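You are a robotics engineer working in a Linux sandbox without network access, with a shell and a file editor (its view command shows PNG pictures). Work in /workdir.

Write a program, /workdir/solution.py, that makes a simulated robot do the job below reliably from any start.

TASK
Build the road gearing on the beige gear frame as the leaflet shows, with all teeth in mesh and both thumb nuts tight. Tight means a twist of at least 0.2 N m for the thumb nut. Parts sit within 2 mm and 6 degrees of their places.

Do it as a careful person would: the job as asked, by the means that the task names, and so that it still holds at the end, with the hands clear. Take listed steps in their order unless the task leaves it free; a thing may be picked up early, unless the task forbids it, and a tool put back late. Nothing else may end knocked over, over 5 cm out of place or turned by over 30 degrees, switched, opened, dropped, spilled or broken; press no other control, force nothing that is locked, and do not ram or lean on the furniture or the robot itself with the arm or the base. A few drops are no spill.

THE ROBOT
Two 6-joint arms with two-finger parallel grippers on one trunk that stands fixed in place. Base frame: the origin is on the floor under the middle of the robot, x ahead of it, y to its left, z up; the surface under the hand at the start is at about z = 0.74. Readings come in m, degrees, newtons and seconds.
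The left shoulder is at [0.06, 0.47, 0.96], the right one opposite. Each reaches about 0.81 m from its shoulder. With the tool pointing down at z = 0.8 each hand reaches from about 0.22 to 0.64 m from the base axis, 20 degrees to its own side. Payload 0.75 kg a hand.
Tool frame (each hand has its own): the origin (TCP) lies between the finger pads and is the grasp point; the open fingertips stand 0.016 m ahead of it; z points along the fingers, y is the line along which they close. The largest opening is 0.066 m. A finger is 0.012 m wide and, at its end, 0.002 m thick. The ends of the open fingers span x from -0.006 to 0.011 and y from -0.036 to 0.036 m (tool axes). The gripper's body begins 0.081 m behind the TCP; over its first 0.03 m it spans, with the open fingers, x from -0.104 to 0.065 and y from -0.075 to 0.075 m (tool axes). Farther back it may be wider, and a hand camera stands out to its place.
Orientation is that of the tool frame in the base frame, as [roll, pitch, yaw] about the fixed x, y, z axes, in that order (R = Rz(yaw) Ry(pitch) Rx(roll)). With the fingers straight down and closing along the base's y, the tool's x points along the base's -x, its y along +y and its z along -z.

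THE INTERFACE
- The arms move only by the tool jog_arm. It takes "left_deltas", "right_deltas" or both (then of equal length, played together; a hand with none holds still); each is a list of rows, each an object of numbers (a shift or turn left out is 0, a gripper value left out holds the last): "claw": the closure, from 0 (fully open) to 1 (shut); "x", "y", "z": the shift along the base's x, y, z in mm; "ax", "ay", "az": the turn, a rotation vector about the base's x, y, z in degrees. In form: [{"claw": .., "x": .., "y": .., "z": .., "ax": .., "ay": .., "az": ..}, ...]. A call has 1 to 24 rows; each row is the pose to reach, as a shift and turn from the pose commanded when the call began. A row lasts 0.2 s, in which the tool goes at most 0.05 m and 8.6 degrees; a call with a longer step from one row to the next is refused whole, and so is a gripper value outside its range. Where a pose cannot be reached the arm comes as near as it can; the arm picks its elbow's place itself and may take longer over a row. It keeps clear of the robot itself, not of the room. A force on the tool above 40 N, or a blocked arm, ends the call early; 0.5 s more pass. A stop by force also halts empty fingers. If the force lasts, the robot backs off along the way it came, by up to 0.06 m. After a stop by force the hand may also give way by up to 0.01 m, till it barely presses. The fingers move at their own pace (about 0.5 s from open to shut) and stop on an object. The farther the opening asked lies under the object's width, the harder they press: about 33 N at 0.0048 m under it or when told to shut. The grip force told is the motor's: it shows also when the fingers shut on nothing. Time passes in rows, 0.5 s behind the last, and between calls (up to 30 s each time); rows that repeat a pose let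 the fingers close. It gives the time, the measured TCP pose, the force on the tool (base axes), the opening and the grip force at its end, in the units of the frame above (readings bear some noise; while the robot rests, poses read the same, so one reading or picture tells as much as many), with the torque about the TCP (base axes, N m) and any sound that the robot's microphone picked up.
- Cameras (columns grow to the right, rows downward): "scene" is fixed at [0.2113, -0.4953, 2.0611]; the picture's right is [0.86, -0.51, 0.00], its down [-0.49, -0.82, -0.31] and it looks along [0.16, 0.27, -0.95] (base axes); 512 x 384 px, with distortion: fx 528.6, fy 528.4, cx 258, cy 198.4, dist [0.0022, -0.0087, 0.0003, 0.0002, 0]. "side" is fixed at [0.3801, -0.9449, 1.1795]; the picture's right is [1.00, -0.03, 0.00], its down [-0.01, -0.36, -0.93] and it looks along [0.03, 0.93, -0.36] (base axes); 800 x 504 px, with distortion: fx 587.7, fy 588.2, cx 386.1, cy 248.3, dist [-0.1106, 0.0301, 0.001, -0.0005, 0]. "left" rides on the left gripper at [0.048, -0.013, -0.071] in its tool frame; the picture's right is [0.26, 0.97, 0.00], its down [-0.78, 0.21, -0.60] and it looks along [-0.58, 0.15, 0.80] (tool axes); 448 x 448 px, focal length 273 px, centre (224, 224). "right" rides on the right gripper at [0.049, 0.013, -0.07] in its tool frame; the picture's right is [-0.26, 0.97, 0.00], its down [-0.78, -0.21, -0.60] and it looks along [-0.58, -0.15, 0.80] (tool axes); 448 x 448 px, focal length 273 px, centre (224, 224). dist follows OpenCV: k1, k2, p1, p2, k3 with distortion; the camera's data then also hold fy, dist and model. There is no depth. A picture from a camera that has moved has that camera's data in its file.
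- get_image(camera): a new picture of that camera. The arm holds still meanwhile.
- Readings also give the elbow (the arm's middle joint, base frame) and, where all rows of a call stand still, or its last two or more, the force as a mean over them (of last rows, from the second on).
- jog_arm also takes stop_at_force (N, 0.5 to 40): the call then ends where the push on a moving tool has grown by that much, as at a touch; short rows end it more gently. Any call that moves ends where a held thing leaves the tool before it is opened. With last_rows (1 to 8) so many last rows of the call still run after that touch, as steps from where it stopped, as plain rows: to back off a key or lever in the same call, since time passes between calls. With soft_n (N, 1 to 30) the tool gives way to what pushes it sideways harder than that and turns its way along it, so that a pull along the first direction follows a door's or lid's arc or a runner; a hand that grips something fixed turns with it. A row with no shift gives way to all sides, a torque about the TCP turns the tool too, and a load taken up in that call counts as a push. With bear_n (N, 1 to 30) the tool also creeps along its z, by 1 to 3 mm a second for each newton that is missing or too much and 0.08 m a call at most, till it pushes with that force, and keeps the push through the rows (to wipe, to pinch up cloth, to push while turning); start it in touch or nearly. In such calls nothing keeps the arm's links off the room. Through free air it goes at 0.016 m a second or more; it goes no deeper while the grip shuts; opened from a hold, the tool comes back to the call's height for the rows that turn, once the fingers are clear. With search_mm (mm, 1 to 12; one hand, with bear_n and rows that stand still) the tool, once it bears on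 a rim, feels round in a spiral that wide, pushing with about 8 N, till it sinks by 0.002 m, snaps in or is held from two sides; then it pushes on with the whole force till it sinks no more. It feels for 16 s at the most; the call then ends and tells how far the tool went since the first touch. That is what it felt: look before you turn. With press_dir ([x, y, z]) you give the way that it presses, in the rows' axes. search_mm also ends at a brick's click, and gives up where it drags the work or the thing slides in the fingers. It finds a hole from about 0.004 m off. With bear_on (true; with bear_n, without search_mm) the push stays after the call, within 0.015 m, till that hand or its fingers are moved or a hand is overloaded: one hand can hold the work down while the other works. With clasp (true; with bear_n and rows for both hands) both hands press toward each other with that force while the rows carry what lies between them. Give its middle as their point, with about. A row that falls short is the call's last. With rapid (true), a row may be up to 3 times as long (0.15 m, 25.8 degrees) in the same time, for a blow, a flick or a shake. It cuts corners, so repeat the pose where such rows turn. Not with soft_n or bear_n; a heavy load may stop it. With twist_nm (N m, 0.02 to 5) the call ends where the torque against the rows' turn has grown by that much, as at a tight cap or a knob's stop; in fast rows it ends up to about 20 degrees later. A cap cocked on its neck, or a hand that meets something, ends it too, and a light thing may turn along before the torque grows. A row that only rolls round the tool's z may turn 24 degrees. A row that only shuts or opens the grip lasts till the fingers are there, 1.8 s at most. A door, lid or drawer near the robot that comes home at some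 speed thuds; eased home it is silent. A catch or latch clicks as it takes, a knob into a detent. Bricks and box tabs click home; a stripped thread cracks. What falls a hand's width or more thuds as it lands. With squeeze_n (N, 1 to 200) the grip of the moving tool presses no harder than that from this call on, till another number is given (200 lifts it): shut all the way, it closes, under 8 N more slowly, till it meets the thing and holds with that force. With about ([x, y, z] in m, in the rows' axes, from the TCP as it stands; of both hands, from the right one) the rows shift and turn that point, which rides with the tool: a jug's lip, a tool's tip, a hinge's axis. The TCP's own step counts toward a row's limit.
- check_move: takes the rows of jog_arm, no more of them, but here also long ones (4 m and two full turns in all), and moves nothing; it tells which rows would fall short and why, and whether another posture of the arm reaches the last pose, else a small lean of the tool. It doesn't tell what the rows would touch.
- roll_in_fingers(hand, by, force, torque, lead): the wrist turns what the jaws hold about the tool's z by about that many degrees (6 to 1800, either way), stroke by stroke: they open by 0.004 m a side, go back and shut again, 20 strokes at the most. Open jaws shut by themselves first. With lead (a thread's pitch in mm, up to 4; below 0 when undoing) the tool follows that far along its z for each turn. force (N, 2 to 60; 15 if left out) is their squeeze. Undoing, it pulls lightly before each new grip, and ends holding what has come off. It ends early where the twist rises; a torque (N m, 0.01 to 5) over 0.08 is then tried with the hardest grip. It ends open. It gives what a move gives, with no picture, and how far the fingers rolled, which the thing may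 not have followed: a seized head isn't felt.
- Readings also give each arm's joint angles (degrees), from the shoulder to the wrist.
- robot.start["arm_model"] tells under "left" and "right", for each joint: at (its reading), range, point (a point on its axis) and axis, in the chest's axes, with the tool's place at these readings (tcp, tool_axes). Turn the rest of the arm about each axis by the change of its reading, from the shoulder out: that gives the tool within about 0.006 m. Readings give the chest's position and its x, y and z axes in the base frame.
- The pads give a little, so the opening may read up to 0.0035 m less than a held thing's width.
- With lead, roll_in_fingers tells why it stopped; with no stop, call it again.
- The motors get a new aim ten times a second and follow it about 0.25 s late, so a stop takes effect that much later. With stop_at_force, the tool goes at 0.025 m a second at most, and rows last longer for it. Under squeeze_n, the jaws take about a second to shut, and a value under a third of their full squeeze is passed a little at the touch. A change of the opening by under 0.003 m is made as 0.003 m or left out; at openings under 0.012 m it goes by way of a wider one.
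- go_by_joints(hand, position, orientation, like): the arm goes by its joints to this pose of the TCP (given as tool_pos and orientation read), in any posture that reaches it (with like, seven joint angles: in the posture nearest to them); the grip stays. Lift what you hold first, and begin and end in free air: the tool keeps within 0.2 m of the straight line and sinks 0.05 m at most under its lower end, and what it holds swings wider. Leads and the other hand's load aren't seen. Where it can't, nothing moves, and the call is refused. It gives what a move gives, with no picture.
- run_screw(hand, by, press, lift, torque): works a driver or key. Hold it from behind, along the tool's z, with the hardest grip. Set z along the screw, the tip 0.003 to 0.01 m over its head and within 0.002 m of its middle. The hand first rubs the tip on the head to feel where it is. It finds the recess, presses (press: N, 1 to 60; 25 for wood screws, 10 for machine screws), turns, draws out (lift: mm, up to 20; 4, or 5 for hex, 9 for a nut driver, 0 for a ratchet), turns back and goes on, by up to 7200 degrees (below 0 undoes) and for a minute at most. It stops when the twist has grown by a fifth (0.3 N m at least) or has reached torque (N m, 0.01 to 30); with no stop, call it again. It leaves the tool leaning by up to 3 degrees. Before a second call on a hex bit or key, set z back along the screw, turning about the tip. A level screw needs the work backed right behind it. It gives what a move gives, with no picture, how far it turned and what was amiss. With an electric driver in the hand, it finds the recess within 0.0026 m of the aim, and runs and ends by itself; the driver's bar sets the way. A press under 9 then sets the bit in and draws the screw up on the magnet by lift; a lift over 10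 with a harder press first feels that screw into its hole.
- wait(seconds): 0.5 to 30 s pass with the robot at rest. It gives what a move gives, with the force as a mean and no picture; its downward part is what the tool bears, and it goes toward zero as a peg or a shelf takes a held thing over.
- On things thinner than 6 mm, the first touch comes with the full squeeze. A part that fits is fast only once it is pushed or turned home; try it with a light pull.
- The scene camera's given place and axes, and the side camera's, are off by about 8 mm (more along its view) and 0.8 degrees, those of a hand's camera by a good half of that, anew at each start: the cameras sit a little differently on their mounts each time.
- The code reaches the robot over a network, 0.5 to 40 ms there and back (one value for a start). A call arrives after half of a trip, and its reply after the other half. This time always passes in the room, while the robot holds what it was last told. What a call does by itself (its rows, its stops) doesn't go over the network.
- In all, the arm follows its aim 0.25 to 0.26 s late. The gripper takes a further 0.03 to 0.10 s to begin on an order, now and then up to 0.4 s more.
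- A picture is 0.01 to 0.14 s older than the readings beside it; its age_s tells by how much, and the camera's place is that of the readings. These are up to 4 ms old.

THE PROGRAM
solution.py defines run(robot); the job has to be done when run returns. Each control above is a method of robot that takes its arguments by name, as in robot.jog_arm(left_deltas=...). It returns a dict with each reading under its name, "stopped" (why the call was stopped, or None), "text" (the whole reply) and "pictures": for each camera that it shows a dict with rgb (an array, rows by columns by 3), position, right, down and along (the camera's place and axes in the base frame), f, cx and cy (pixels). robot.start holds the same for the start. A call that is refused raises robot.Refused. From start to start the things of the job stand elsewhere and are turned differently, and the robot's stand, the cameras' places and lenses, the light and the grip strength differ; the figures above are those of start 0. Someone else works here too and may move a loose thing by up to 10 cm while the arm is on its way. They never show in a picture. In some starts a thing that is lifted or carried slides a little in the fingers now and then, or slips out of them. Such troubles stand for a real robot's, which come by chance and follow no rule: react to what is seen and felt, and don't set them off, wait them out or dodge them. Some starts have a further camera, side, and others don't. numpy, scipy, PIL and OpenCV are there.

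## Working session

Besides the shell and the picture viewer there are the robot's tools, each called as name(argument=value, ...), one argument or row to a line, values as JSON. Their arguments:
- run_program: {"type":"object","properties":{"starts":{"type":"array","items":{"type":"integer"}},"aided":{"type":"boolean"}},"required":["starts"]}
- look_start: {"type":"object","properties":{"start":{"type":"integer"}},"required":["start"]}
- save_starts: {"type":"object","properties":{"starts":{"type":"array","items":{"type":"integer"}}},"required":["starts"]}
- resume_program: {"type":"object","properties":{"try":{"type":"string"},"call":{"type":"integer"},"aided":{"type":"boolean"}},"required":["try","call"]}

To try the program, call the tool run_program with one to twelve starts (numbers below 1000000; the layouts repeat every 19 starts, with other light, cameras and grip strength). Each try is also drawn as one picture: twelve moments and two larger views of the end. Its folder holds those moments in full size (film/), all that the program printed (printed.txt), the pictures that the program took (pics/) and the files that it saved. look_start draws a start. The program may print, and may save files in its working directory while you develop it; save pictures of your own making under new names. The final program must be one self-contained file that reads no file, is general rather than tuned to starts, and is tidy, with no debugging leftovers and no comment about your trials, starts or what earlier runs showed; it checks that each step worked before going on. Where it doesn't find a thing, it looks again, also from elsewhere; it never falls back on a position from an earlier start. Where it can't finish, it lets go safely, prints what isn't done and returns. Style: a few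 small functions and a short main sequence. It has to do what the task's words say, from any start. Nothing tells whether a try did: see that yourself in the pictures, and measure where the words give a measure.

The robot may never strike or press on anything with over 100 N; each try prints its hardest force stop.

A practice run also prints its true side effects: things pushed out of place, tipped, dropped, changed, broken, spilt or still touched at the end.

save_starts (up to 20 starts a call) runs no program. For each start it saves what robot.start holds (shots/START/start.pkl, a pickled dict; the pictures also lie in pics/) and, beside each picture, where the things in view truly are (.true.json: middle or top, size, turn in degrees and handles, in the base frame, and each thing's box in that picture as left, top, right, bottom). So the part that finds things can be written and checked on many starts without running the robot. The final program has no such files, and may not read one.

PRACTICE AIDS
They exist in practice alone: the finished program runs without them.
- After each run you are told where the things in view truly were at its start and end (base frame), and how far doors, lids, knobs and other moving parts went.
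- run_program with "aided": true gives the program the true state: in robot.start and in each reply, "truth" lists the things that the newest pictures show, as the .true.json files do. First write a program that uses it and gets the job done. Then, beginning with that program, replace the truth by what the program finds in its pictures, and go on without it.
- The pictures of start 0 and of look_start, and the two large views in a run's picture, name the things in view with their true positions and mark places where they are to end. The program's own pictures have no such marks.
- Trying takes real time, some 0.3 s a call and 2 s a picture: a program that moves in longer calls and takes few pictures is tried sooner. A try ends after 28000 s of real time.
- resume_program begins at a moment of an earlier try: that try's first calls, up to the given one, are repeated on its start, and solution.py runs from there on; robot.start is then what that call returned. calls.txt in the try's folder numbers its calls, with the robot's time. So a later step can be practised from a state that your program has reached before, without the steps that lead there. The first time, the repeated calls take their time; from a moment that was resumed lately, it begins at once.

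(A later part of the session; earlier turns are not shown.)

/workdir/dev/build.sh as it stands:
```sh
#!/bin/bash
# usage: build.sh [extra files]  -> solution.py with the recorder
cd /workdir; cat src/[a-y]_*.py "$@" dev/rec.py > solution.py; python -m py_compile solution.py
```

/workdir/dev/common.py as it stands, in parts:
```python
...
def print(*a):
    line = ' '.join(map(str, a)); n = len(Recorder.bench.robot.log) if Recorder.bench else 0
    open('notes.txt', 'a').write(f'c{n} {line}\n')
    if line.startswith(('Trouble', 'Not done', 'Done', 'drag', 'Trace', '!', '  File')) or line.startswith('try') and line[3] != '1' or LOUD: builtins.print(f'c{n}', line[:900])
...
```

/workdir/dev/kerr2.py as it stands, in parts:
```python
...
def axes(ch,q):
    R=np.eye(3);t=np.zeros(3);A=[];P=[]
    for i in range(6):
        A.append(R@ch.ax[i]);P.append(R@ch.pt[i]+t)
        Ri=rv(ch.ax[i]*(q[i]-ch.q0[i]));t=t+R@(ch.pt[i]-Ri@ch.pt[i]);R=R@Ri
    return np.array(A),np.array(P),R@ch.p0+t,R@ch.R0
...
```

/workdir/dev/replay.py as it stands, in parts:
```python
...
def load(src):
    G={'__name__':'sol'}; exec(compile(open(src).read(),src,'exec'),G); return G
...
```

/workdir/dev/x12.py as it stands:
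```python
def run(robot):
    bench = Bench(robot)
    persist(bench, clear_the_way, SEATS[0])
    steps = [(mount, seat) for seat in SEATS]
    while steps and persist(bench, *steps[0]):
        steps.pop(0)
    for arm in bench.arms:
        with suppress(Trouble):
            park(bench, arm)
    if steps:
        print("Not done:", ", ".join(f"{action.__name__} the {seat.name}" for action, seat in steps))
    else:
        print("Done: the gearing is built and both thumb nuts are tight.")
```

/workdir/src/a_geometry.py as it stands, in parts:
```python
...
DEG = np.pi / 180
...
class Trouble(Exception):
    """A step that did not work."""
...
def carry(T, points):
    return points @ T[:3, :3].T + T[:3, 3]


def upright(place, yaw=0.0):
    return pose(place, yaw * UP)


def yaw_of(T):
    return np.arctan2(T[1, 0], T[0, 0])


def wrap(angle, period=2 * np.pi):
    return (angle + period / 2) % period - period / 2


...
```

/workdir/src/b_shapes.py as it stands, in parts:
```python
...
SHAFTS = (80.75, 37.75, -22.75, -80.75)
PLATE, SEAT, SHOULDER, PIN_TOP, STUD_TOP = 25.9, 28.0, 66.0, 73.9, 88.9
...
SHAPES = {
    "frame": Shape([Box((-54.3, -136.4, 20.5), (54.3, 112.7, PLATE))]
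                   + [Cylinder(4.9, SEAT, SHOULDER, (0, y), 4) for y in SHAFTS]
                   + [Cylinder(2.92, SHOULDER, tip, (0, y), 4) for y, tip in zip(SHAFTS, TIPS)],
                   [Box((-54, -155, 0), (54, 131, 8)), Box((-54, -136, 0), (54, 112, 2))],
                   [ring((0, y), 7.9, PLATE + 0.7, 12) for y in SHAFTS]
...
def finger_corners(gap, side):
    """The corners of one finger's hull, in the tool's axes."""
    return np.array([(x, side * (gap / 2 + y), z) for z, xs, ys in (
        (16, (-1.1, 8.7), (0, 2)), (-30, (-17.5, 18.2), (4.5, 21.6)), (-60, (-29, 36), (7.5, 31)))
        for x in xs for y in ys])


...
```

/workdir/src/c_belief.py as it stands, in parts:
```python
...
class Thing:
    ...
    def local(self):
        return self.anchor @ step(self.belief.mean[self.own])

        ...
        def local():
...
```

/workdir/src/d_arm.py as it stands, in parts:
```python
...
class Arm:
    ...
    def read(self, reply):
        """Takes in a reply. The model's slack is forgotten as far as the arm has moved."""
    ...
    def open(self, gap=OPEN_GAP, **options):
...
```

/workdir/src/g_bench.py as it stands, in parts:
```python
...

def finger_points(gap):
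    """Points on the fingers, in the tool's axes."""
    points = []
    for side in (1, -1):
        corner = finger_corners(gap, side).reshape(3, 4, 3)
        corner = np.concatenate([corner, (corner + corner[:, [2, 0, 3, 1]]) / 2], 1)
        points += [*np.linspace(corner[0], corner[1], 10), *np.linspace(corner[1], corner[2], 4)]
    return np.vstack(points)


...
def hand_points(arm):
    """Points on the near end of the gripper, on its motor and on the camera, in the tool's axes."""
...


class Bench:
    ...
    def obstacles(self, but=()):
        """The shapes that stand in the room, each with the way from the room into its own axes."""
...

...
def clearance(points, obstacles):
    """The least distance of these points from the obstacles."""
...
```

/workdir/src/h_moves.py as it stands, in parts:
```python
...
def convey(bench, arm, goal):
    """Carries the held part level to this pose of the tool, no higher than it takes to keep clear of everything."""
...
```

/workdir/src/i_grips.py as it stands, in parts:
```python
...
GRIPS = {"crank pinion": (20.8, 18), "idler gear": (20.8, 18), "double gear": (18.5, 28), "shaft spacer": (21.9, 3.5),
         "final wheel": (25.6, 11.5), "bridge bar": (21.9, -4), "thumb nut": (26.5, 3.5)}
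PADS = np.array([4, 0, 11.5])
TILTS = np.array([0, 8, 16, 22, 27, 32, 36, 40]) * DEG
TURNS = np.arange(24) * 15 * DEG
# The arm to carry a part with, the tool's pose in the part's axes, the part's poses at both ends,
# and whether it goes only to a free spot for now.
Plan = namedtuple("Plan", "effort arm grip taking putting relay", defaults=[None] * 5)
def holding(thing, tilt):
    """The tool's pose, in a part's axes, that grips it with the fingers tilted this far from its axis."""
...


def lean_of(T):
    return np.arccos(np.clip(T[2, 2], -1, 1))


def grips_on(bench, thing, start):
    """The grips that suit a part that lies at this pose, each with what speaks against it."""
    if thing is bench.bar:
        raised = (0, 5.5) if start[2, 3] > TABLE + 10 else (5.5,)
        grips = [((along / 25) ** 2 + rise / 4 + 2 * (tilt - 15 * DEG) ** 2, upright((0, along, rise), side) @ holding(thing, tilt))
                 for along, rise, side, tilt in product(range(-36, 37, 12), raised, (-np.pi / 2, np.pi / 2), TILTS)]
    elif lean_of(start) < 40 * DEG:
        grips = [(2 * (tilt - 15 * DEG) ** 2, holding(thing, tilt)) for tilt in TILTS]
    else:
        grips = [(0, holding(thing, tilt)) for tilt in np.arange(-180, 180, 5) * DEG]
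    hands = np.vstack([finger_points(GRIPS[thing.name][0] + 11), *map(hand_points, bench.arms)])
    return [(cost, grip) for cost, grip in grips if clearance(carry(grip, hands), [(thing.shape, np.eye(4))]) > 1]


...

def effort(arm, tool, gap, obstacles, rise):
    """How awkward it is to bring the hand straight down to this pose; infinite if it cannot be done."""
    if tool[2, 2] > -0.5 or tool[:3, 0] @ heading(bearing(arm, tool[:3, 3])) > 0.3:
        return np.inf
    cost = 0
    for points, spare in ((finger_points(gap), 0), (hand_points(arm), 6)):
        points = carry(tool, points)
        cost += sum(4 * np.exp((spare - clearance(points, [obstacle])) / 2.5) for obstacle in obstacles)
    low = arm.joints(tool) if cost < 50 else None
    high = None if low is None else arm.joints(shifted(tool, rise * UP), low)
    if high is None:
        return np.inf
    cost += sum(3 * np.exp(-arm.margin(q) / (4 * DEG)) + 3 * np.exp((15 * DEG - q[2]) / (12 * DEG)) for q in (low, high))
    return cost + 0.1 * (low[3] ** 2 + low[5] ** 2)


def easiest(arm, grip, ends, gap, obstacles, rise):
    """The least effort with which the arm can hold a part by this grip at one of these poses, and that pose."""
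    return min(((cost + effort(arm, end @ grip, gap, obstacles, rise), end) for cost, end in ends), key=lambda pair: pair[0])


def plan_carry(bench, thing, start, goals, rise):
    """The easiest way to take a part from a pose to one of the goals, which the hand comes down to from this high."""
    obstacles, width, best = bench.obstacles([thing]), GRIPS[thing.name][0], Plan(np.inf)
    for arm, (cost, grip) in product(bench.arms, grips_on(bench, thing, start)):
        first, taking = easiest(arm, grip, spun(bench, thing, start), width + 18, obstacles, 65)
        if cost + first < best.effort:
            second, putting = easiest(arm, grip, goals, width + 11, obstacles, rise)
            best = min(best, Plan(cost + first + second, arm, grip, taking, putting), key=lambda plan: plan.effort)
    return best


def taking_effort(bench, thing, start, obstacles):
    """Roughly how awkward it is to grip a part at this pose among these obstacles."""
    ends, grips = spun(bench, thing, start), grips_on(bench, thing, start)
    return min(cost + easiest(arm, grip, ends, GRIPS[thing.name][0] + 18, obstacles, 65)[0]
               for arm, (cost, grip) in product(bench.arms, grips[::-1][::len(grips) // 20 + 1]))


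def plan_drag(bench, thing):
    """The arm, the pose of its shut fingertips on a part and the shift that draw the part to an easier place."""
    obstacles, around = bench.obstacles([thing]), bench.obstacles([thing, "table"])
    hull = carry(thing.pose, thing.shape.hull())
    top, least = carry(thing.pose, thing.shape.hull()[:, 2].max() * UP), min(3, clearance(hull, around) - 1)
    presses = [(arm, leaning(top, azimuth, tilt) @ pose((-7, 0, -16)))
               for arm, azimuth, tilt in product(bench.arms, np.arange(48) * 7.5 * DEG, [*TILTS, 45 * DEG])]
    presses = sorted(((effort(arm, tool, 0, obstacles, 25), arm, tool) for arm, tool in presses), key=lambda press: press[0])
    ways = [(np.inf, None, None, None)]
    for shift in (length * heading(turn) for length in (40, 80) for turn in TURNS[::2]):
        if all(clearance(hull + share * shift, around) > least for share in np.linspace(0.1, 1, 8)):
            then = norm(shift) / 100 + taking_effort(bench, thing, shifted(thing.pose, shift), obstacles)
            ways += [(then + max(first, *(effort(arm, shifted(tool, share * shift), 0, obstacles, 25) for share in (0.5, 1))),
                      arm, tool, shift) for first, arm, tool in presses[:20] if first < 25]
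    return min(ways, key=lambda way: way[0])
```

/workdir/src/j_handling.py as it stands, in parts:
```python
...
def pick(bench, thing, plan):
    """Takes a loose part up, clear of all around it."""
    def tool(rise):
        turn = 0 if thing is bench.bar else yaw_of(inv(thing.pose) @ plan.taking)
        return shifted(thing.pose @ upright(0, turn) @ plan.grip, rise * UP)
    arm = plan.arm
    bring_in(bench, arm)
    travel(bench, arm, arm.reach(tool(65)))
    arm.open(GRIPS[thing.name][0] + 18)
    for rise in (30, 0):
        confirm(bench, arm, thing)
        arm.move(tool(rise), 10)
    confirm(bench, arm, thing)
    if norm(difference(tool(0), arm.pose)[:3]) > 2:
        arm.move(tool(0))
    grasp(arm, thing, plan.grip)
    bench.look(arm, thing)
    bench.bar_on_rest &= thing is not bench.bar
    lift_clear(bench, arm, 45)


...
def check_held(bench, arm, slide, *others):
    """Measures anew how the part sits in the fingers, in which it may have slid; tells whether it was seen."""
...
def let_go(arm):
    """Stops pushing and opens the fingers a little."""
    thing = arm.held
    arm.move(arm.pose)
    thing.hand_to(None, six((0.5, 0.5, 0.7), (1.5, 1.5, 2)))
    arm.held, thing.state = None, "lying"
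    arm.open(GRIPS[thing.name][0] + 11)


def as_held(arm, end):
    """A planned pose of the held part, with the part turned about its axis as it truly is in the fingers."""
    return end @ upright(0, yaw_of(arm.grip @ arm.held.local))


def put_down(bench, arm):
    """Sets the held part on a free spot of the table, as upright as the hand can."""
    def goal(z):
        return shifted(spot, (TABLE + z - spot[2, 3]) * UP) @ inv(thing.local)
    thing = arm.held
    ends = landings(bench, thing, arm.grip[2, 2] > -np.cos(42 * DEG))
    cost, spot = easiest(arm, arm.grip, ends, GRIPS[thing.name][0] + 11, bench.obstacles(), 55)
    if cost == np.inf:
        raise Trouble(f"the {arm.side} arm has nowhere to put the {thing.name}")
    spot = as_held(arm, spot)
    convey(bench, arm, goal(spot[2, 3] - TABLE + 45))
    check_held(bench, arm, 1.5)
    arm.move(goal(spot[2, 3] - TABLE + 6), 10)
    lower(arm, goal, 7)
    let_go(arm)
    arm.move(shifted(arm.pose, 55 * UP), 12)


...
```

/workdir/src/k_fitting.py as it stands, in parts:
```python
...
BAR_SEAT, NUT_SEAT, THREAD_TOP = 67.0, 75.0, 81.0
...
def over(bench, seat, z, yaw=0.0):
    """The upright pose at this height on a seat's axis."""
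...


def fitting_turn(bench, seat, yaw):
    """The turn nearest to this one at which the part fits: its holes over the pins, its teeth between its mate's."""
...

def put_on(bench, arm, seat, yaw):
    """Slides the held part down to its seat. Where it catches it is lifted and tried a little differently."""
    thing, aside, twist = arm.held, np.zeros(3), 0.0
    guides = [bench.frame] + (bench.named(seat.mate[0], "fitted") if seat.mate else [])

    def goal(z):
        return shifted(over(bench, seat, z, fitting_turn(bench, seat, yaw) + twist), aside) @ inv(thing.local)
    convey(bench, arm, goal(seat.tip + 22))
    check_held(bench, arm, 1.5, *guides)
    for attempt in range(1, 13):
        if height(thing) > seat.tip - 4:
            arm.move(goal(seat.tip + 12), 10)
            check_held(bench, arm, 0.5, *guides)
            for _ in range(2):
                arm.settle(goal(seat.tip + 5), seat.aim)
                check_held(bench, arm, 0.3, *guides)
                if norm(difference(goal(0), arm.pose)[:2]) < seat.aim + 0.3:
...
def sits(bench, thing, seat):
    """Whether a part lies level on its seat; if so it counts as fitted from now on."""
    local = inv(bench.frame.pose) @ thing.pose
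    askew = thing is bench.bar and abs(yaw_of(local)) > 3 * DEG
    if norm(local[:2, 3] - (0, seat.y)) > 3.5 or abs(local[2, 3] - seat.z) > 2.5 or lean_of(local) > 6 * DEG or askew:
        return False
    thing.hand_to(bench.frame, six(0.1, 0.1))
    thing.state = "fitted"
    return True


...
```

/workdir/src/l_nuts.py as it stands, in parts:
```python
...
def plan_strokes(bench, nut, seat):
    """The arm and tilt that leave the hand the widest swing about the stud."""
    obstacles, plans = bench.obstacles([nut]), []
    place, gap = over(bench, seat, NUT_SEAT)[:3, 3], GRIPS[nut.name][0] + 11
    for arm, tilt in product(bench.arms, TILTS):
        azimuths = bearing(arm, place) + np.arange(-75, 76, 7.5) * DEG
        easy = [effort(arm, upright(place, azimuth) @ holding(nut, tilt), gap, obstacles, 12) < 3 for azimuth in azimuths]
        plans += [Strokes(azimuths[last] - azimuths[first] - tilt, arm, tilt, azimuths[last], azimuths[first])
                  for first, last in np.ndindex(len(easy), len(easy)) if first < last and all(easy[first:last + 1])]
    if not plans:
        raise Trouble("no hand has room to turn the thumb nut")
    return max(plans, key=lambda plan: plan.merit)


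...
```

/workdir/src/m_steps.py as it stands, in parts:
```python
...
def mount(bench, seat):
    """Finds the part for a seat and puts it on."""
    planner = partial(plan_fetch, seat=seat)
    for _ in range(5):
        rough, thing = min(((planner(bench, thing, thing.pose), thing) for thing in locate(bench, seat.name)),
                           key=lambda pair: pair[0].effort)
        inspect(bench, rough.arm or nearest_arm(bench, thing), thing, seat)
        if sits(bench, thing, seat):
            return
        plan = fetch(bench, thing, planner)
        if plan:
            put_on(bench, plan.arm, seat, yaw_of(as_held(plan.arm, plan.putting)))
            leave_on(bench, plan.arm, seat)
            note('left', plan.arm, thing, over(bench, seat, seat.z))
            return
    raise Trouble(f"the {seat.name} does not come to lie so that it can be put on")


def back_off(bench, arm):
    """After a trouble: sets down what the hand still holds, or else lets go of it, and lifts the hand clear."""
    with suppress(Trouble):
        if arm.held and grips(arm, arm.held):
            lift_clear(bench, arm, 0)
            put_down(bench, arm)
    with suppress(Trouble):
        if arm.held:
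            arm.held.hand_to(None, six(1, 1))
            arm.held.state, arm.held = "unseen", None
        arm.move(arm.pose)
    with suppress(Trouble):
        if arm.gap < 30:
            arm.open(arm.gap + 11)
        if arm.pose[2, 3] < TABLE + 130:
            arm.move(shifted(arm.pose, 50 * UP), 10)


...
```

View /workdir/runs/032_start12/film.png

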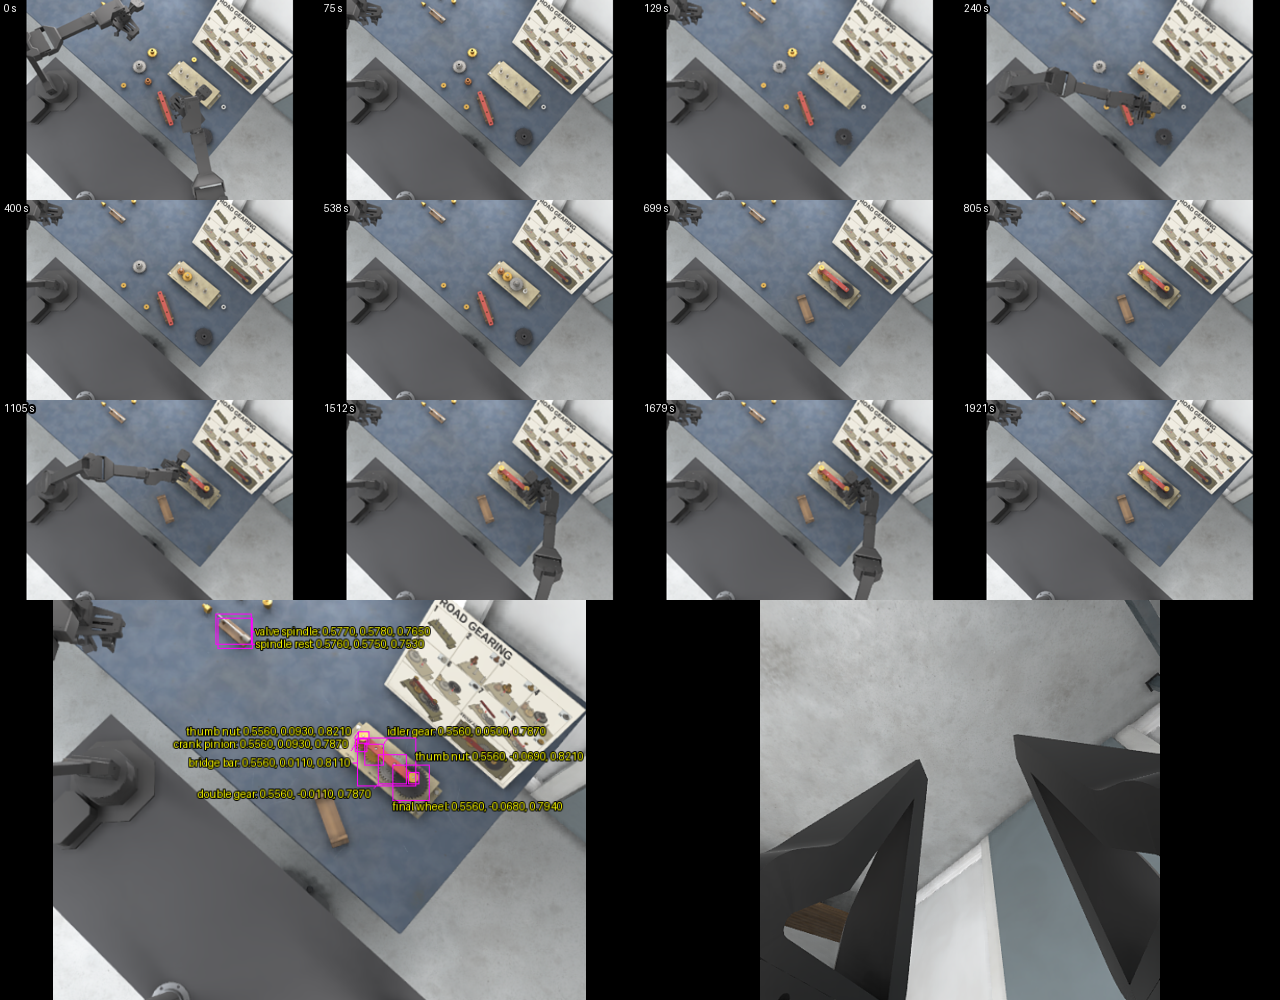

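```bash
cd /workdir; cat dev/sv.py | head -40; cat dev/lg.py; python dev/lg.py 032_start12 108 124 "idler gear" "crank pinion" | cut -c1-220
```

```text
"""sv.py RUN scale ncols [crop=x0,y0,x1,y1] [plain] call...: draws the fits of these picture calls; sv.py RUN t a b: lists them"""
import sys; sys.path.insert(0,'/workdir/dev')
from replay import *
import types
run=find(sys.argv[1]); V={v['call']:types.SimpleNamespace(**v) for v in pickle.load(open(run+'/views.pkl','rb'))}
if sys.argv[2] in 'tf':
    for c,v in V.items():
        if int(sys.argv[3])<=c<=int(sys.argv[4]) and (sys.argv[2]=='t' or not all(f['ok'] for f in v.fits)): print(c,v.side[0],' | '.join(f"{f['name'].split()[-1][:4]}{'' if f['ok'] else ' FAIL'} {f['merit']:.2f} n{len(f['at'])} d{np.linalg.norm(f['shift'][:3]):.1f}/{np.degrees(np.linalg.norm(f['shift'][3:])):.1f}" for f in v.fits))
    sys.exit()
L=pickle.load(open(run+'/log.pkl','rb'))[1]; idx=[];crop=None;dots=True
for s in sys.argv[4:]:
    if s.startswith('crop='): crop=list(map(int,s[5:].split(',')))
    elif s=='plain': dots=False
    elif '-' in s: a,b=map(int,s.split('-')); idx+=[c for c in V if a<=c<=b]
    else: idx.append(int(s))
for c in idx: V[c].rgb=cv2.imdecode(L[c-1][2]['pictures'][V[c].side]['rgb'],1)
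mont([draw(V[k],'',float(sys.argv[2]),crop,dots) for k in idx],int(sys.argv[3]))
"""lg.py RUN first last: the calls of a run"""
import sys; sys.path.insert(0,'/workdir/dev')
from replay import *
run=find(sys.argv[1]); _,L=pickle.load(open(run+'/log.pkl','rb'))
a,b=int(sys.argv[2]),int(sys.argv[3]); names=sys.argv[4:]
for i,(n,k,r) in enumerate(L[a-1:b],a):
    if isinstance(r,tuple): print(i,n,r); continue
    tr=' '.join('%s %d,%d,%d y%d t%d'%(t['name'].split()[-1],*np.round(1000*np.array(t['centre'][:2])),round(1000*t['foot_top_z'][0]-740),t['yaw'],t['tilt']) for t in r.get('truth') or [] if any(x in t['name'] for x in names))
    if n=='get_image': print(i,'img',k['camera'],tr); continue
    s=k.get('hand') or ('left' if 'left_deltas' in k else 'right'); rows=k.get(s+'_deltas',[{}])
    print(i,n[:3],s[0],'%.0fs'%r['clock'],'n%d'%len(rows),'claw%.2f'%rows[0]['claw'] if 'claw' in rows[0] else '','%d,%d,%d'%tuple(np.round(1000*np.array(r[s+'_tool_pos'])-[0,0,740])),'F%.0f,%.0f,%.0f'%tuple(r[s+'_contact_force']),'M%.2f'%r[s+'_torque'][2],'g%.1f/%.0f'%(1000*r[s+'_finger_gap'],r[s+'_gripper_force']),tr,(r['stopped'] or '')[:70],*[l for l in r['text'].split('\n') if not l.startswith(('left', 'right', 'chest', 'clock','stopped'))])
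108 jog l 163s n3  552,54,104 F0,-1,-0 M0.00 g20.3/28 pinion 556,93,28 y-6 t0 gear 554,50,71 y-121 t0 
109 jog l 164s n3  554,54,98 F1,-2,1 M0.04 g20.3/28 pinion 556,93,28 y-6 t0 gear 556,50,65 y-121 t0 
110 jog l 165s n3  554,54,93 F0,-1,-1 M0.01 g20.3/29 pinion 556,93,28 y-6 t0 gear 556,50,60 y-121 t0 
111 jog l 166s n3  554,54,86 F2,-1,-1 M0.00 g20.3/28 pinion 556,93,28 y-6 t0 gear 556,50,54 y-121 t0 
112 jog l 168s n3  554,54,80 F1,-0,-1 M0.02 g20.3/28 pinion 556,93,28 y-6 t0 gear 556,50,47 y-121 t0 
113 jog l 169s n3  554,54,73 F2,-2,0 M0.02 g20.3/28 pinion 556,93,28 y-6 t0 gear 556,50,41 y-121 t0 
114 jog l 170s n3  554,54,67 F4,-3,0 M0.02 g20.3/28 pinion 556,93,28 y-7 t0 gear 556,50,34 y-121 t0 
115 jog l 171s n3  554,54,66 F-4,4,6 M0.12 g20.3/28 pinion 556,93,28 y-7 t0 gear 556,49,34 y-121 t1 
116 jog l 172s n4  554,54,66 F-6,5,10 M0.14 g20.3/28 pinion 556,93,28 y-7 t0 gear 556,49,33 y-122 t1 
117 jog l 174s n5  555,54,66 F-8,7,16 M-0.08 g20.3/28 pinion 556,93,28 y-7 t0 gear 556,49,33 y-122 t1 
118 img left pinion 556,93,28 y-7 t0 gear 556,49,33 y-122 t1
119 jog l 176s n3  554,54,68 F2,-2,-6 M0.03 g20.3/28 pinion 556,93,28 y-7 t0 gear 556,50,35 y-122 t1 
120 jog l 177s n3  555,53,66 F-0,-0,9 M0.04 g20.3/28 pinion 556,93,28 y-7 t0 gear 556,49,33 y-122 t1 
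121 jog l 178s n3  555,53,66 F-2,2,13 M-0.04 g20.3/28 pinion 556,93,28 y-7 t0 gear 556,49,33 y-122 t1 
122 jog l 179s n5  555,53,66 F-11,10,15 M0.07 g20.3/28 pinion 556,93,28 y-7 t0 gear 556,49,33 y-122 t1 
123 img left pinion 556,93,28 y-7 t0 gear 556,49,33 y-122 t1
124 jog l 181s n3  554,53,66 F6,-3,-3 M-0.10 g20.3/28 pinion 556,93,28 y-7 t0 gear 556,50,33 y-122 t1 
```

```bash
cd /workdir; python dev/sv.py 032_start12 1.5 2 plain 118 262
```

```text
(no output)
```

View /workdir/v/a.png

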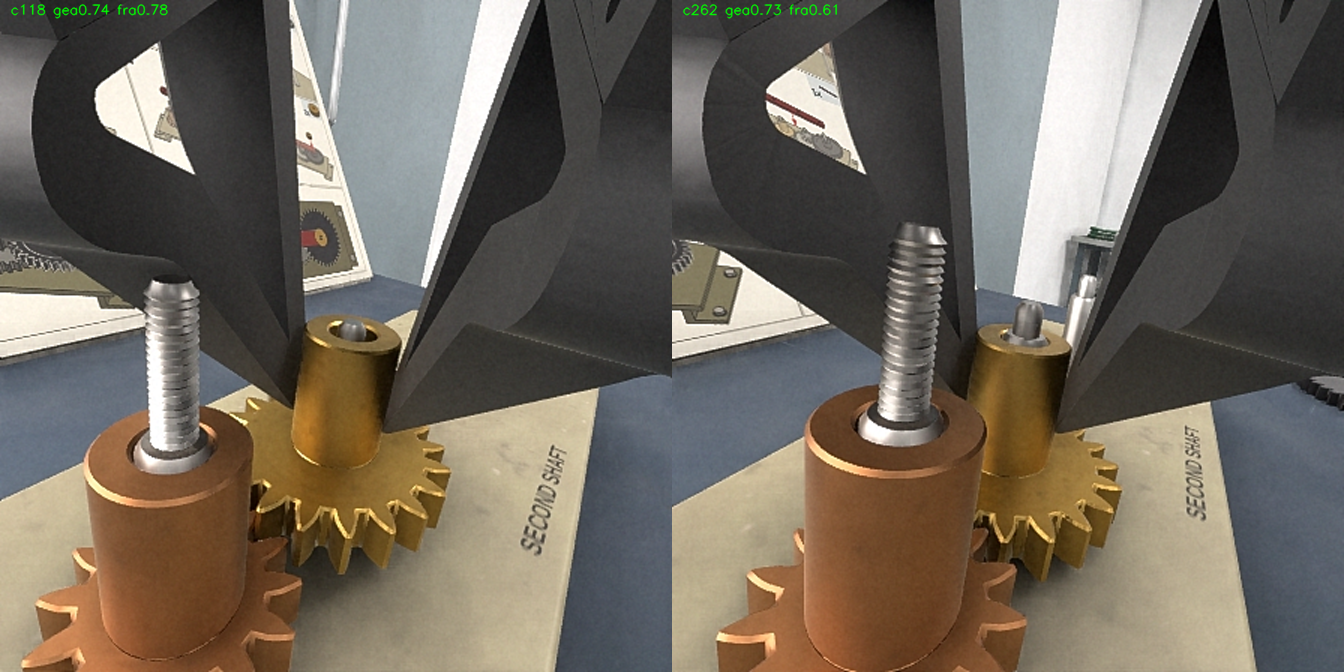

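```bash
cd /workdir; cat > dev/t1.py <<'E'
import sys; sys.argv=sys.argv[:1]
exec(open('/workdir/dev/off.py').read().split("if __name__")[0])
V={v['call']:v for v in pickle.load(open('runs/032_start12/views.pkl','rb'))}
for c in (118,123,143,163,262):
    v=V[c]; fr=[f for f in v['fits'] if f['name']=='frame'][0]['pose']; g=[f for f in v['fits'] if 'gear' in f['name']][0]['pose']
    T=v['tool']; tip=carry(inv(T)@fr,np.array([0,SHAFTS[0],STUD_TOP]))
    print(c,'tip in tool',tip,'gap',v['gap'],'clear',clearance(carry(T,finger_points(v['gap'])),[(SHAPES['frame'],inv(fr))]),'tilt',np.degrees(lean_of(T)),'az',np.degrees(wrap(np.arctan2(T[1, 1], T[0, 1]) - np.pi / 2)),'pads in gear',carry(inv(g)@T,PADS))
print(finger_corners(20.3,1))
E
python dev/t1.py
```

```text
118 tip in tool [ 21.1  16.3 -36.9] gap 20.299999999999997 clear 1.6646044871896823 tilt 147.91408907265134 az -67.6325502654525 pads in gear [-0.   0.3 23. ]
123 tip in tool [ 21.2  16.1 -37.3] gap 20.299999999999997 clear 1.2543351044059183 tilt 147.97159600668763 az -67.94624067966537 pads in gear [-0.   0.2 22.9]
143 tip in tool [ 21.1  16.4 -37.5] gap 20.299999999999997 clear 1.1749041171765164 tilt 147.76423697721754 az -67.54657474757391 pads in gear [-0.  -0.1 23. ]
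163 tip in tool [ 20.9  17.8 -36.6] gap 20.299999999999997 clear 2.342745047452728 tilt 146.87832959621971 az -66.44130070737428 pads in gear [ 0.  -0.4 23.1]
262 tip in tool [ 17.    8.1 -43.2] gap 20.5 clear 5.050956402313169 tilt 143.1275326557696 az -79.13090368126174 pads in gear [ 0.4 -0.4 24.6]
[[ -1.1  10.2  16. ]
 [ -1.1  12.2  16. ]
 [  8.7  10.2  16. ]
 [  8.7  12.2  16. ]
 [-17.5  14.7 -30. ]
 [-17.5  31.8 -30. ]
 [ 18.2  14.7 -30. ]
 [ 18.2  31.8 -30. ]
 [-29.   17.6 -60. ]
 [-29.   41.1 -60. ]
 [ 36.   17.6 -60. ]
 [ 36.   41.1 -60. ]]
```

```bash
cd /workdir; python dev/lg.py 032_start12 197 202 "idler gear" | cut -c1-200;python dev/lg.py 032_start12 218 222 "idler gear" | cut -c1-200; python dev/lg.py 032_start12 536 548 "nut" | cut -c1-200; python dev/sv.py 032_start12 t 530 556; python dev/sv.py 032_start12 f 0 1100 | head -30;  python dev/sv.py 032_start0 f 0 1100 | head
```

```text
197 jog l 282s n5  416,-89,32 F-3,5,1 M-0.03 g38.2/0 gear 418,-94,0 y-117 t0 
198 img left gear 418,-94,0 y-117 t0
199 jog l 284s n1 claw1.00 416,-90,32 F-2,5,1 M0.02 g20.3/28 gear 418,-94,0 y-117 t0 
200 img left gear 418,-94,0 y-117 t0
201 jog l 286s n5  415,-90,78 F1,-1,-2 M0.01 g0.0/20 gear 421,-90,0 y-112 t0 stopped in row 5 (left hand): the held thing left the tool; the comman
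202 jog l 287s n2  417,-92,81 F0,-1,-2 M-0.01 g0.0/20 gear 421,-90,0 y-112 t0 
218 img left gear 421,-90,0 y-112 t0
219 jog l 322s n1 claw1.00 419,-86,31 F-2,2,2 M0.02 g20.3/28 gear 421,-91,0 y-112 t0 
220 img left gear 421,-91,0 y-112 t0
221 jog l 324s n5  418,-86,77 F-0,-0,-2 M0.00 g0.0/21 gear 420,-90,0 y-107 t0 stopped in row 5 (left hand): the held thing left the tool; the comman
222 jog l 325s n2  420,-89,82 F0,1,-1 M-0.04 g0.0/22 gear 420,-90,0 y-107 t0 
536 jog r 793s n5  554,-63,102 F-8,-7,13 M-0.01 g25.7/27 nut 556,-69,81 y-81 t0 nut 556,93,81 y82 t0 
537 img right nut 556,-69,81 y-81 t0 nut 556,93,81 y82 t0
538 jog r 794s n2  554,-63,103 F2,1,2 M-0.01 g25.7/28 nut 556,-69,81 y-81 t0 nut 556,93,81 y82 t0 
539 jog r 795s n1 claw0.43 554,-63,103 F3,3,-0 M0.03 g37.7/0 nut 556,-69,81 y-81 t0 nut 556,93,81 y82 t0 
540 jog r 797s n5  553,-63,135 F-0,1,-2 M0.04 g37.7/0 nut 556,-69,81 y-81 t0 nut 556,93,81 y82 t0 
541 img right nut 556,-69,81 y-81 t0 nut 556,93,81 y82 t0
542 img right nut 556,-69,81 y-81 t0 nut 556,93,81 y82 t0
543 jog r 798s n2  554,-62,136 F1,1,0 M-0.07 g37.7/0 nut 556,-69,81 y-81 t0 nut 556,93,81 y82 t0 
544 jog r 804s n24  339,-611,292 F2,-1,2 M0.02 g37.7/0 nut 556,-69,81 y-81 t0 nut 556,93,81 y82 t0 
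545 jog r 805s n3  272,-625,292 F2,-1,0 M0.06 g37.7/0 nut 556,-69,81 y-81 t0 nut 556,93,81 y82 t0 
546 go_ r 805s n1  271,-624,292 F2,-2,1 M0.03 g37.7/0 nut 556,-69,81 y-81 t0 nut 556,93,81 y82 t0 
547 img scene nut 556,-69,81 y-81 t0 nut 556,93,81 y82 t0
548 jog r 814s n24  552,-142,161 F-5,-4,-1 M0.04 g37.7/0 nut 556,-69,81 y-81 t0 nut 556,93,81 y82 t0 
531 r nut 0.88 n52 d0.0/0.1 | fram 0.94 n22 d0.1/0.1
537 r nut 0.86 n52 d0.2/0.1 | fram 0.99 n17 d0.4/0.1
541 r fram 0.97 n28 d0.9/0.1
542 r nut 0.81 n78 d2.8/0.3
550 r nut FAIL 0.00 n0 d0.0/0.0 | nut FAIL 0.00 n0 d0.0/0.0 | nut 0.90 n78 d0.9/0.8 | nut 0.90 n78 d0.1/0.2
244 l gear 0.72 n132 d0.0/0.1 | fram 0.87 n54 d0.7/0.1 | pini FAIL 0.00 n0 d0.0/0.0
246 l gear 0.72 n132 d0.0/0.0 | fram 0.79 n61 d0.2/0.1 | pini FAIL 0.00 n10 d0.0/0.0
250 l gear 0.71 n132 d0.0/0.1 | fram 0.80 n60 d0.1/0.0 | pini FAIL 0.00 n6 d0.0/0.0
285 l gear 0.75 n206 d0.1/0.3 | fram 0.82 n18 d0.5/0.0 | gear FAIL 0.00 n0 d0.0/0.0
292 l gear 0.76 n208 d1.5/2.7 | fram 0.89 n19 d0.6/0.1 | gear FAIL 0.00 n4 d0.0/0.0
391 r whee 0.66 n196 d0.0/0.1 | fram FAIL 0.00 n14 d0.0/0.0 | gear 0.83 n34 d0.3/0.1
550 r nut FAIL 0.00 n0 d0.0/0.0 | nut FAIL 0.00 n0 d0.0/0.0 | nut 0.90 n78 d0.9/0.8 | nut 0.90 n78 d0.1/0.2
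557 l fram FAIL 0.00 n7 d0.0/0.0 | nut 0.85 n78 d0.9/0.5
566 l fram FAIL 0.00 n11 d0.0/0.0 | nut 0.87 n78 d0.9/0.2
574 l fram FAIL 0.00 n10 d0.0/0.0 | nut 0.85 n78 d0.7/0.2
582 l fram FAIL 0.00 n11 d0.0/0.0 | nut 0.86 n78 d0.4/0.1
590 l fram FAIL 0.00 n11 d0.0/0.0 | nut 0.87 n78 d0.6/0.1
598 l fram FAIL 0.00 n11 d0.0/0.0 | nut 0.86 n78 d0.9/0.0
606 l fram FAIL 0.00 n9 d0.0/0.0 | nut 0.87 n78 d0.6/0.1
614 l fram FAIL 0.00 n8 d0.0/0.0 | nut 0.86 n78 d0.7/0.0
622 l fram FAIL 0.00 n9 d0.0/0.0 | nut 0.87 n78 d0.9/0.0
630 l fram FAIL 0.00 n9 d0.0/0.0 | nut 0.85 n78 d0.4/0.0
638 l fram FAIL 0.00 n9 d0.0/0.0 | nut 0.85 n78 d0.5/0.1
646 l fram FAIL 0.00 n9 d0.0/0.0 | nut 0.85 n78 d0.8/0.0
654 l fram FAIL 0.00 n9 d0.0/0.0 | nut 0.86 n78 d0.8/0.0
662 l fram FAIL 0.00 n9 d0.0/0.0 | nut 0.85 n78 d0.6/0.0
670 l fram FAIL 0.00 n9 d0.0/0.0 | nut 0.86 n78 d0.5/0.1
678 l fram FAIL 0.00 n9 d0.0/0.0 | nut 0.85 n74 d0.9/0.1
686 l fram FAIL 0.00 n14 d0.0/0.0 | nut 0.85 n74 d0.5/0.1
699 l fram FAIL 0.00 n13 d0.0/0.0 | nut 0.82 n73 d0.6/0.1
712 l fram FAIL 0.00 n14 d0.0/0.0 | nut 0.85 n74 d0.3/0.1
725 l fram FAIL 0.00 n14 d0.0/0.0 | nut 0.85 n74 d0.1/0.1
738 l fram FAIL 0.00 n14 d0.0/0.0 | nut 0.84 n73 d0.2/0.2
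751 l fram FAIL 0.00 n14 d0.0/0.0 | nut 0.84 n73 d0.3/0.1
764 l fram FAIL 0.00 n14 d0.0/0.0 | nut 0.86 n74 d0.2/0.1
199 r whee 0.70 n200 d0.2/0.2 | fram FAIL 0.00 n6 d0.0/0.0 | gear 0.83 n69 d1.2/0.1
201 r whee 0.72 n200 d0.1/0.3 | fram FAIL 0.00 n6 d0.0/0.0 | gear 0.79 n68 d0.5/0.2
205 r whee 0.73 n200 d0.0/0.1 | fram FAIL 0.00 n6 d0.0/0.0 | gear 0.77 n68 d0.4/0.2
240 r bar 0.89 n75 d0.1/0.1 | fram FAIL 0.00 n14 d0.0/0.0
244 r bar 0.86 n75 d0.0/0.1 | fram FAIL 0.00 n14 d0.0/0.0
285 r nut 0.91 n51 d0.2/0.4 | fram FAIL 0.00 n14 d0.0/0.0
289 r fram FAIL 0.00 n8 d0.0/0.0
319 r nut 0.82 n53 d0.2/0.7 | fram FAIL 0.00 n11 d0.0/0.0
323 r fram FAIL 0.00 n13 d0.0/0.0
327 r fram FAIL 0.00 n13 d0.0/0.0 | nut 0.84 n78 d0.7/0.2
```

```bash
cd /workdir; python - <<'E'
import re
def sub(f,a,b,n=1):
    s=open(f).read(); assert s.count(a)>=1,(f,a); open(f,'w').write(s.replace(a,b) if n==0 else s.replace(a,b,n))
sub('src/g_bench.py','''def finger_points(gap):
    """Points on the fingers, in the tool's axes."""
    points = []
    for side in (1, -1):
        corner = finger_corners(gap, side).reshape(3, 4, 3)
        corner = np.concatenate([corner, (corner + corner[:, [2, 0, 3, 1]]) / 2], 1)
        points += [*np.linspace(corner[0], corner[1], 10), *np.linspace(corner[1], corner[2], 4)]
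    return np.vstack(points)
''','''def finger_points(gap, wider=0):
    """Points round the space that the fingers sweep from one opening to one that much wider, in the tool's axes."""
    points = []
    for side in (1, -1):
        corner = finger_corners(gap, side).reshape(3, 4, 3)
        corner[:, 1::2, 1] += side * wider / 2
        rims = np.hstack([np.linspace(corner[:, a], corner[:, b], count, endpoint=False, axis=1)
                          for a, b, count in ((0, 1, 4), (1, 3, 5), (3, 2, 4), (2, 0, 5))])
        points += [*np.linspace(rims[0], rims[1], 11), *np.linspace(rims[1], rims[2], 8)[1:]]
    return np.vstack(points)
''')
f='src/i_grips.py'
sub(f,'PADS = np.array([4, 0, 11.5])\n','PADS = np.array([4, 0, 11.5])\n# How much wider than a part the fingers open to take it, and to leave it.\nTAKING, LEAVING = 18, 11\n')
sub(f,'''def lean_of(T):''','''def swept(thing, wider):
    return finger_points(GRIPS[thing.name][0], wider)


def lean_of(T):''')
sub(f,'finger_points(GRIPS[thing.name][0] + 11), *map','finger_points(GRIPS[thing.name][0] + LEAVING), *map')
sub(f,'def effort(arm, tool, gap, obstacles, rise):','def effort(arm, tool, fingers, obstacles, rise):')
sub(f,'((finger_points(gap), 0), (hand_points(arm), 6))','((fingers, 0), (hand_points(arm), 6))')
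sub(f,'def easiest(arm, grip, ends, gap, obstacles, rise):','def easiest(arm, grip, ends, fingers, obstacles, rise):')
sub(f,'effort(arm, end @ grip, gap, obstacles, rise)','effort(arm, end @ grip, fingers, obstacles, rise)')
sub(f,'obstacles, width, best = bench.obstacles([thing]), GRIPS[thing.name][0], Plan(np.inf)','obstacles, best = bench.obstacles([thing]), Plan(np.inf)')
sub(f,'width + 18, obstacles','swept(thing, TAKING), obstacles')
sub(f,'width + 11, obstacles','swept(thing, LEAVING), obstacles')
sub(f,'GRIPS[thing.name][0] + 18, obstacles','swept(thing, TAKING), obstacles')
sub(f,'''    obstacles, around = bench.obstacles([thing]), bench.obstacles([thing, "table"])
''','''    obstacles, around, shut = bench.obstacles([thing]), bench.obstacles([thing, "table"]), finger_points(0)
''')
sub(f,'effort(arm, tool, 0, obstacles, 25)','effort(arm, tool, shut, obstacles, 25)')
sub(f,'share * shift), 0, obstacles, 25)','share * shift), shut, obstacles, 25)')
f='src/j_handling.py'
sub(f,'arm.open(GRIPS[thing.name][0] + 18)','arm.open(GRIPS[thing.name][0] + TAKING)')
sub(f,'arm.open(GRIPS[thing.name][0] + 11)','arm.open(GRIPS[thing.name][0] + LEAVING)')
sub(f,'ends, GRIPS[thing.name][0] + 11, bench','ends, swept(thing, LEAVING), bench')
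sub(f,'''def as_held(arm, end):
    """A planned pose of the held part, with the part turned about its axis as it truly is in the fingers."""
    return end @ upright(0, yaw_of(arm.grip @ arm.held.local))


''','')
sub(f,'    spot = as_held(arm, spot)\n','    spot = spot @ upright(0, yaw_of(arm.grip @ thing.local))\n')
f='src/k_fitting.py'
sub(f,'''def put_on(bench, arm, seat, yaw):''','''def roomiest_turn(bench, arm, seat):
    """Of the turns at which the held part fits its seat, the one that suits the hand best."""
    ends = [(0, over(bench, seat, seat.z, fitting_turn(bench, seat, yaw))) for yaw in np.arange(0, 360, 7.5) * DEG]
    cost, end = easiest(arm, inv(arm.held.local), ends, swept(arm.held, LEAVING), bench.obstacles(), seat.tip + 22 - seat.z)
    print("seat", "%.1f" % cost)
    if cost > 35:
        raise Trouble(f"the {seat.name} sits so in the fingers that the hand has no room at its seat")
    return yaw_of(end)


def put_on(bench, arm, seat):''')
sub(f,'''    convey(bench, arm, goal(seat.tip + 22))
''','''    check_held(bench, arm, 1)
    yaw = roomiest_turn(bench, arm, seat)
    convey(bench, arm, goal(seat.tip + 22))
''')
sub(f,'abs(local[2, 3] - seat.z) > 2.5 or','not -4.5 < local[2, 3] - seat.z < 3 or')
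f='src/l_nuts.py'
sub(f,'place, gap = over(bench, seat, NUT_SEAT)[:3, 3], GRIPS[nut.name][0] + 11','place, fingers = over(bench, seat, NUT_SEAT)[:3, 3], swept(nut, LEAVING)')
sub(f,'holding(nut, tilt), gap, obstacles','holding(nut, tilt), fingers, obstacles')
sub(f,'GRIPS[nut.name][0] + 11','GRIPS[nut.name][0] + LEAVING',0)
f='src/m_steps.py'
sub(f,'put_on(bench, plan.arm, seat, yaw_of(as_held(plan.arm, plan.putting)))','put_on(bench, plan.arm, seat)')
sub(f,'arm.open(arm.gap + 11)','arm.open(arm.gap + LEAVING)')
E
grep -n "putting" src/*.py | cut -c1-170
cat > dev/offall.sh <<'E'
cd /workdir
(python dev/off.py 0 1 2 4 5 6 7 8 9 > /tmp/o1.txt 2>&1 &) ; python dev/off.py 10 11 12 13 14 15 16 17 18 > /tmp/o2.txt 2>&1; sleep 20; cat /tmp/o1.txt /tmp/o2.txt | cut -c1-100
E
time bash dev/offall.sh
```

```text
src/i_grips.py:13:Plan = namedtuple("Plan", "effort arm grip taking putting relay", defaults=[None] * 5)
src/i_grips.py:91:            second, putting = easiest(arm, grip, goals, swept(thing, LEAVING), obstacles, rise)
src/i_grips.py:92:            best = min(best, Plan(cost + first + second, arm, grip, taking, putting), key=lambda plan: plan.effort)
src/k_fitting.py:1:# ---------------------------------------------------------------- putting parts on the frame
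== 0 frame [ 606.  -131.2] 1.00 leaflet [107.1  87.3] 12
== 1 frame [556.   17.9] 1.00 leaflet [134.  -62.4] 8
== 2 frame [556.  -47.1] 1.00 leaflet [68.  39.6] -6
== 4 frame [506.  -35.1] 1.00 leaflet [128.  111.4] -3
== 5 frame [ 556.  -152.2] 1.00 leaflet [ 97.2 116.4] -18
== 6 frame [556.   -6.2] 1.00 leaflet [ 80.  -62.9] 1
thumb nut     534,-187 5.5 r 36/82>36/60 al0 relay lean 0 14s
== 7 frame [556.   -3.2] 1.00 leaflet [118.   19.5] -5
bridge bar    340,42 5.2 l 40/-113>40/-90 al24 3s
== 8 frame [506.  -34.1] 1.00 leaflet [104.2 123.3] -16
== 9 frame [ 506.  -114.2] 1.00 leaflet [144.1 211. ] -12
crank pinion  497,-210 10.8 r 36/84>36/15 al0 7s
idler gear    506,279 6.4 l 40/45>40/-75 al0 2s
double gear   308,362 5.6 l 8/-2>8/-45 al0 relay lean 0 7s
== 10 frame [556.   -0.2] 1.00 leaflet [108.  -69.3] 6
== 11 frame [506.  -49.1] 1.00 leaflet [138.1 -11.2] -10
== 12 frame [556.   64.1] 1.00 leaflet [ 172. -121.] -2
thumb nut     660,88 inf drag inf None 27s
== 13 frame [556.   19.6] 1.00 leaflet [142.1 -27.5] 14
shaft spacer  449,136 5.8 l 16/-35>16/-45 al0 relay lean 0 7s
thumb nut     609,182 5.3 l 40/-61>40/-45 al0 2s
== 14 frame [556.   18.9] 1.00 leaflet [124.1  -3.8] -15
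== 15 frame [ 506.  -103.2] 1.00 leaflet [126.   13.2] -1
idler gear    526,193 5.4 l 40/17>40/-75 al0 2s
== 16 frame [ 556.  -322.4] 1.00 leaflet [182.   25.8] 9
== 17 frame [556.   11.2] 1.00 leaflet [172.1  -2.2] -14
== 18 frame [556.   39.9] 1.00 leaflet [130.   72.4] -3
real	4m18.528s
user	3m57.090s
sys	0m0.190s
```

```bash
cd /workdir; dev/build.sh dev/common.py dev/x12.py
```

```text
(no output)
```

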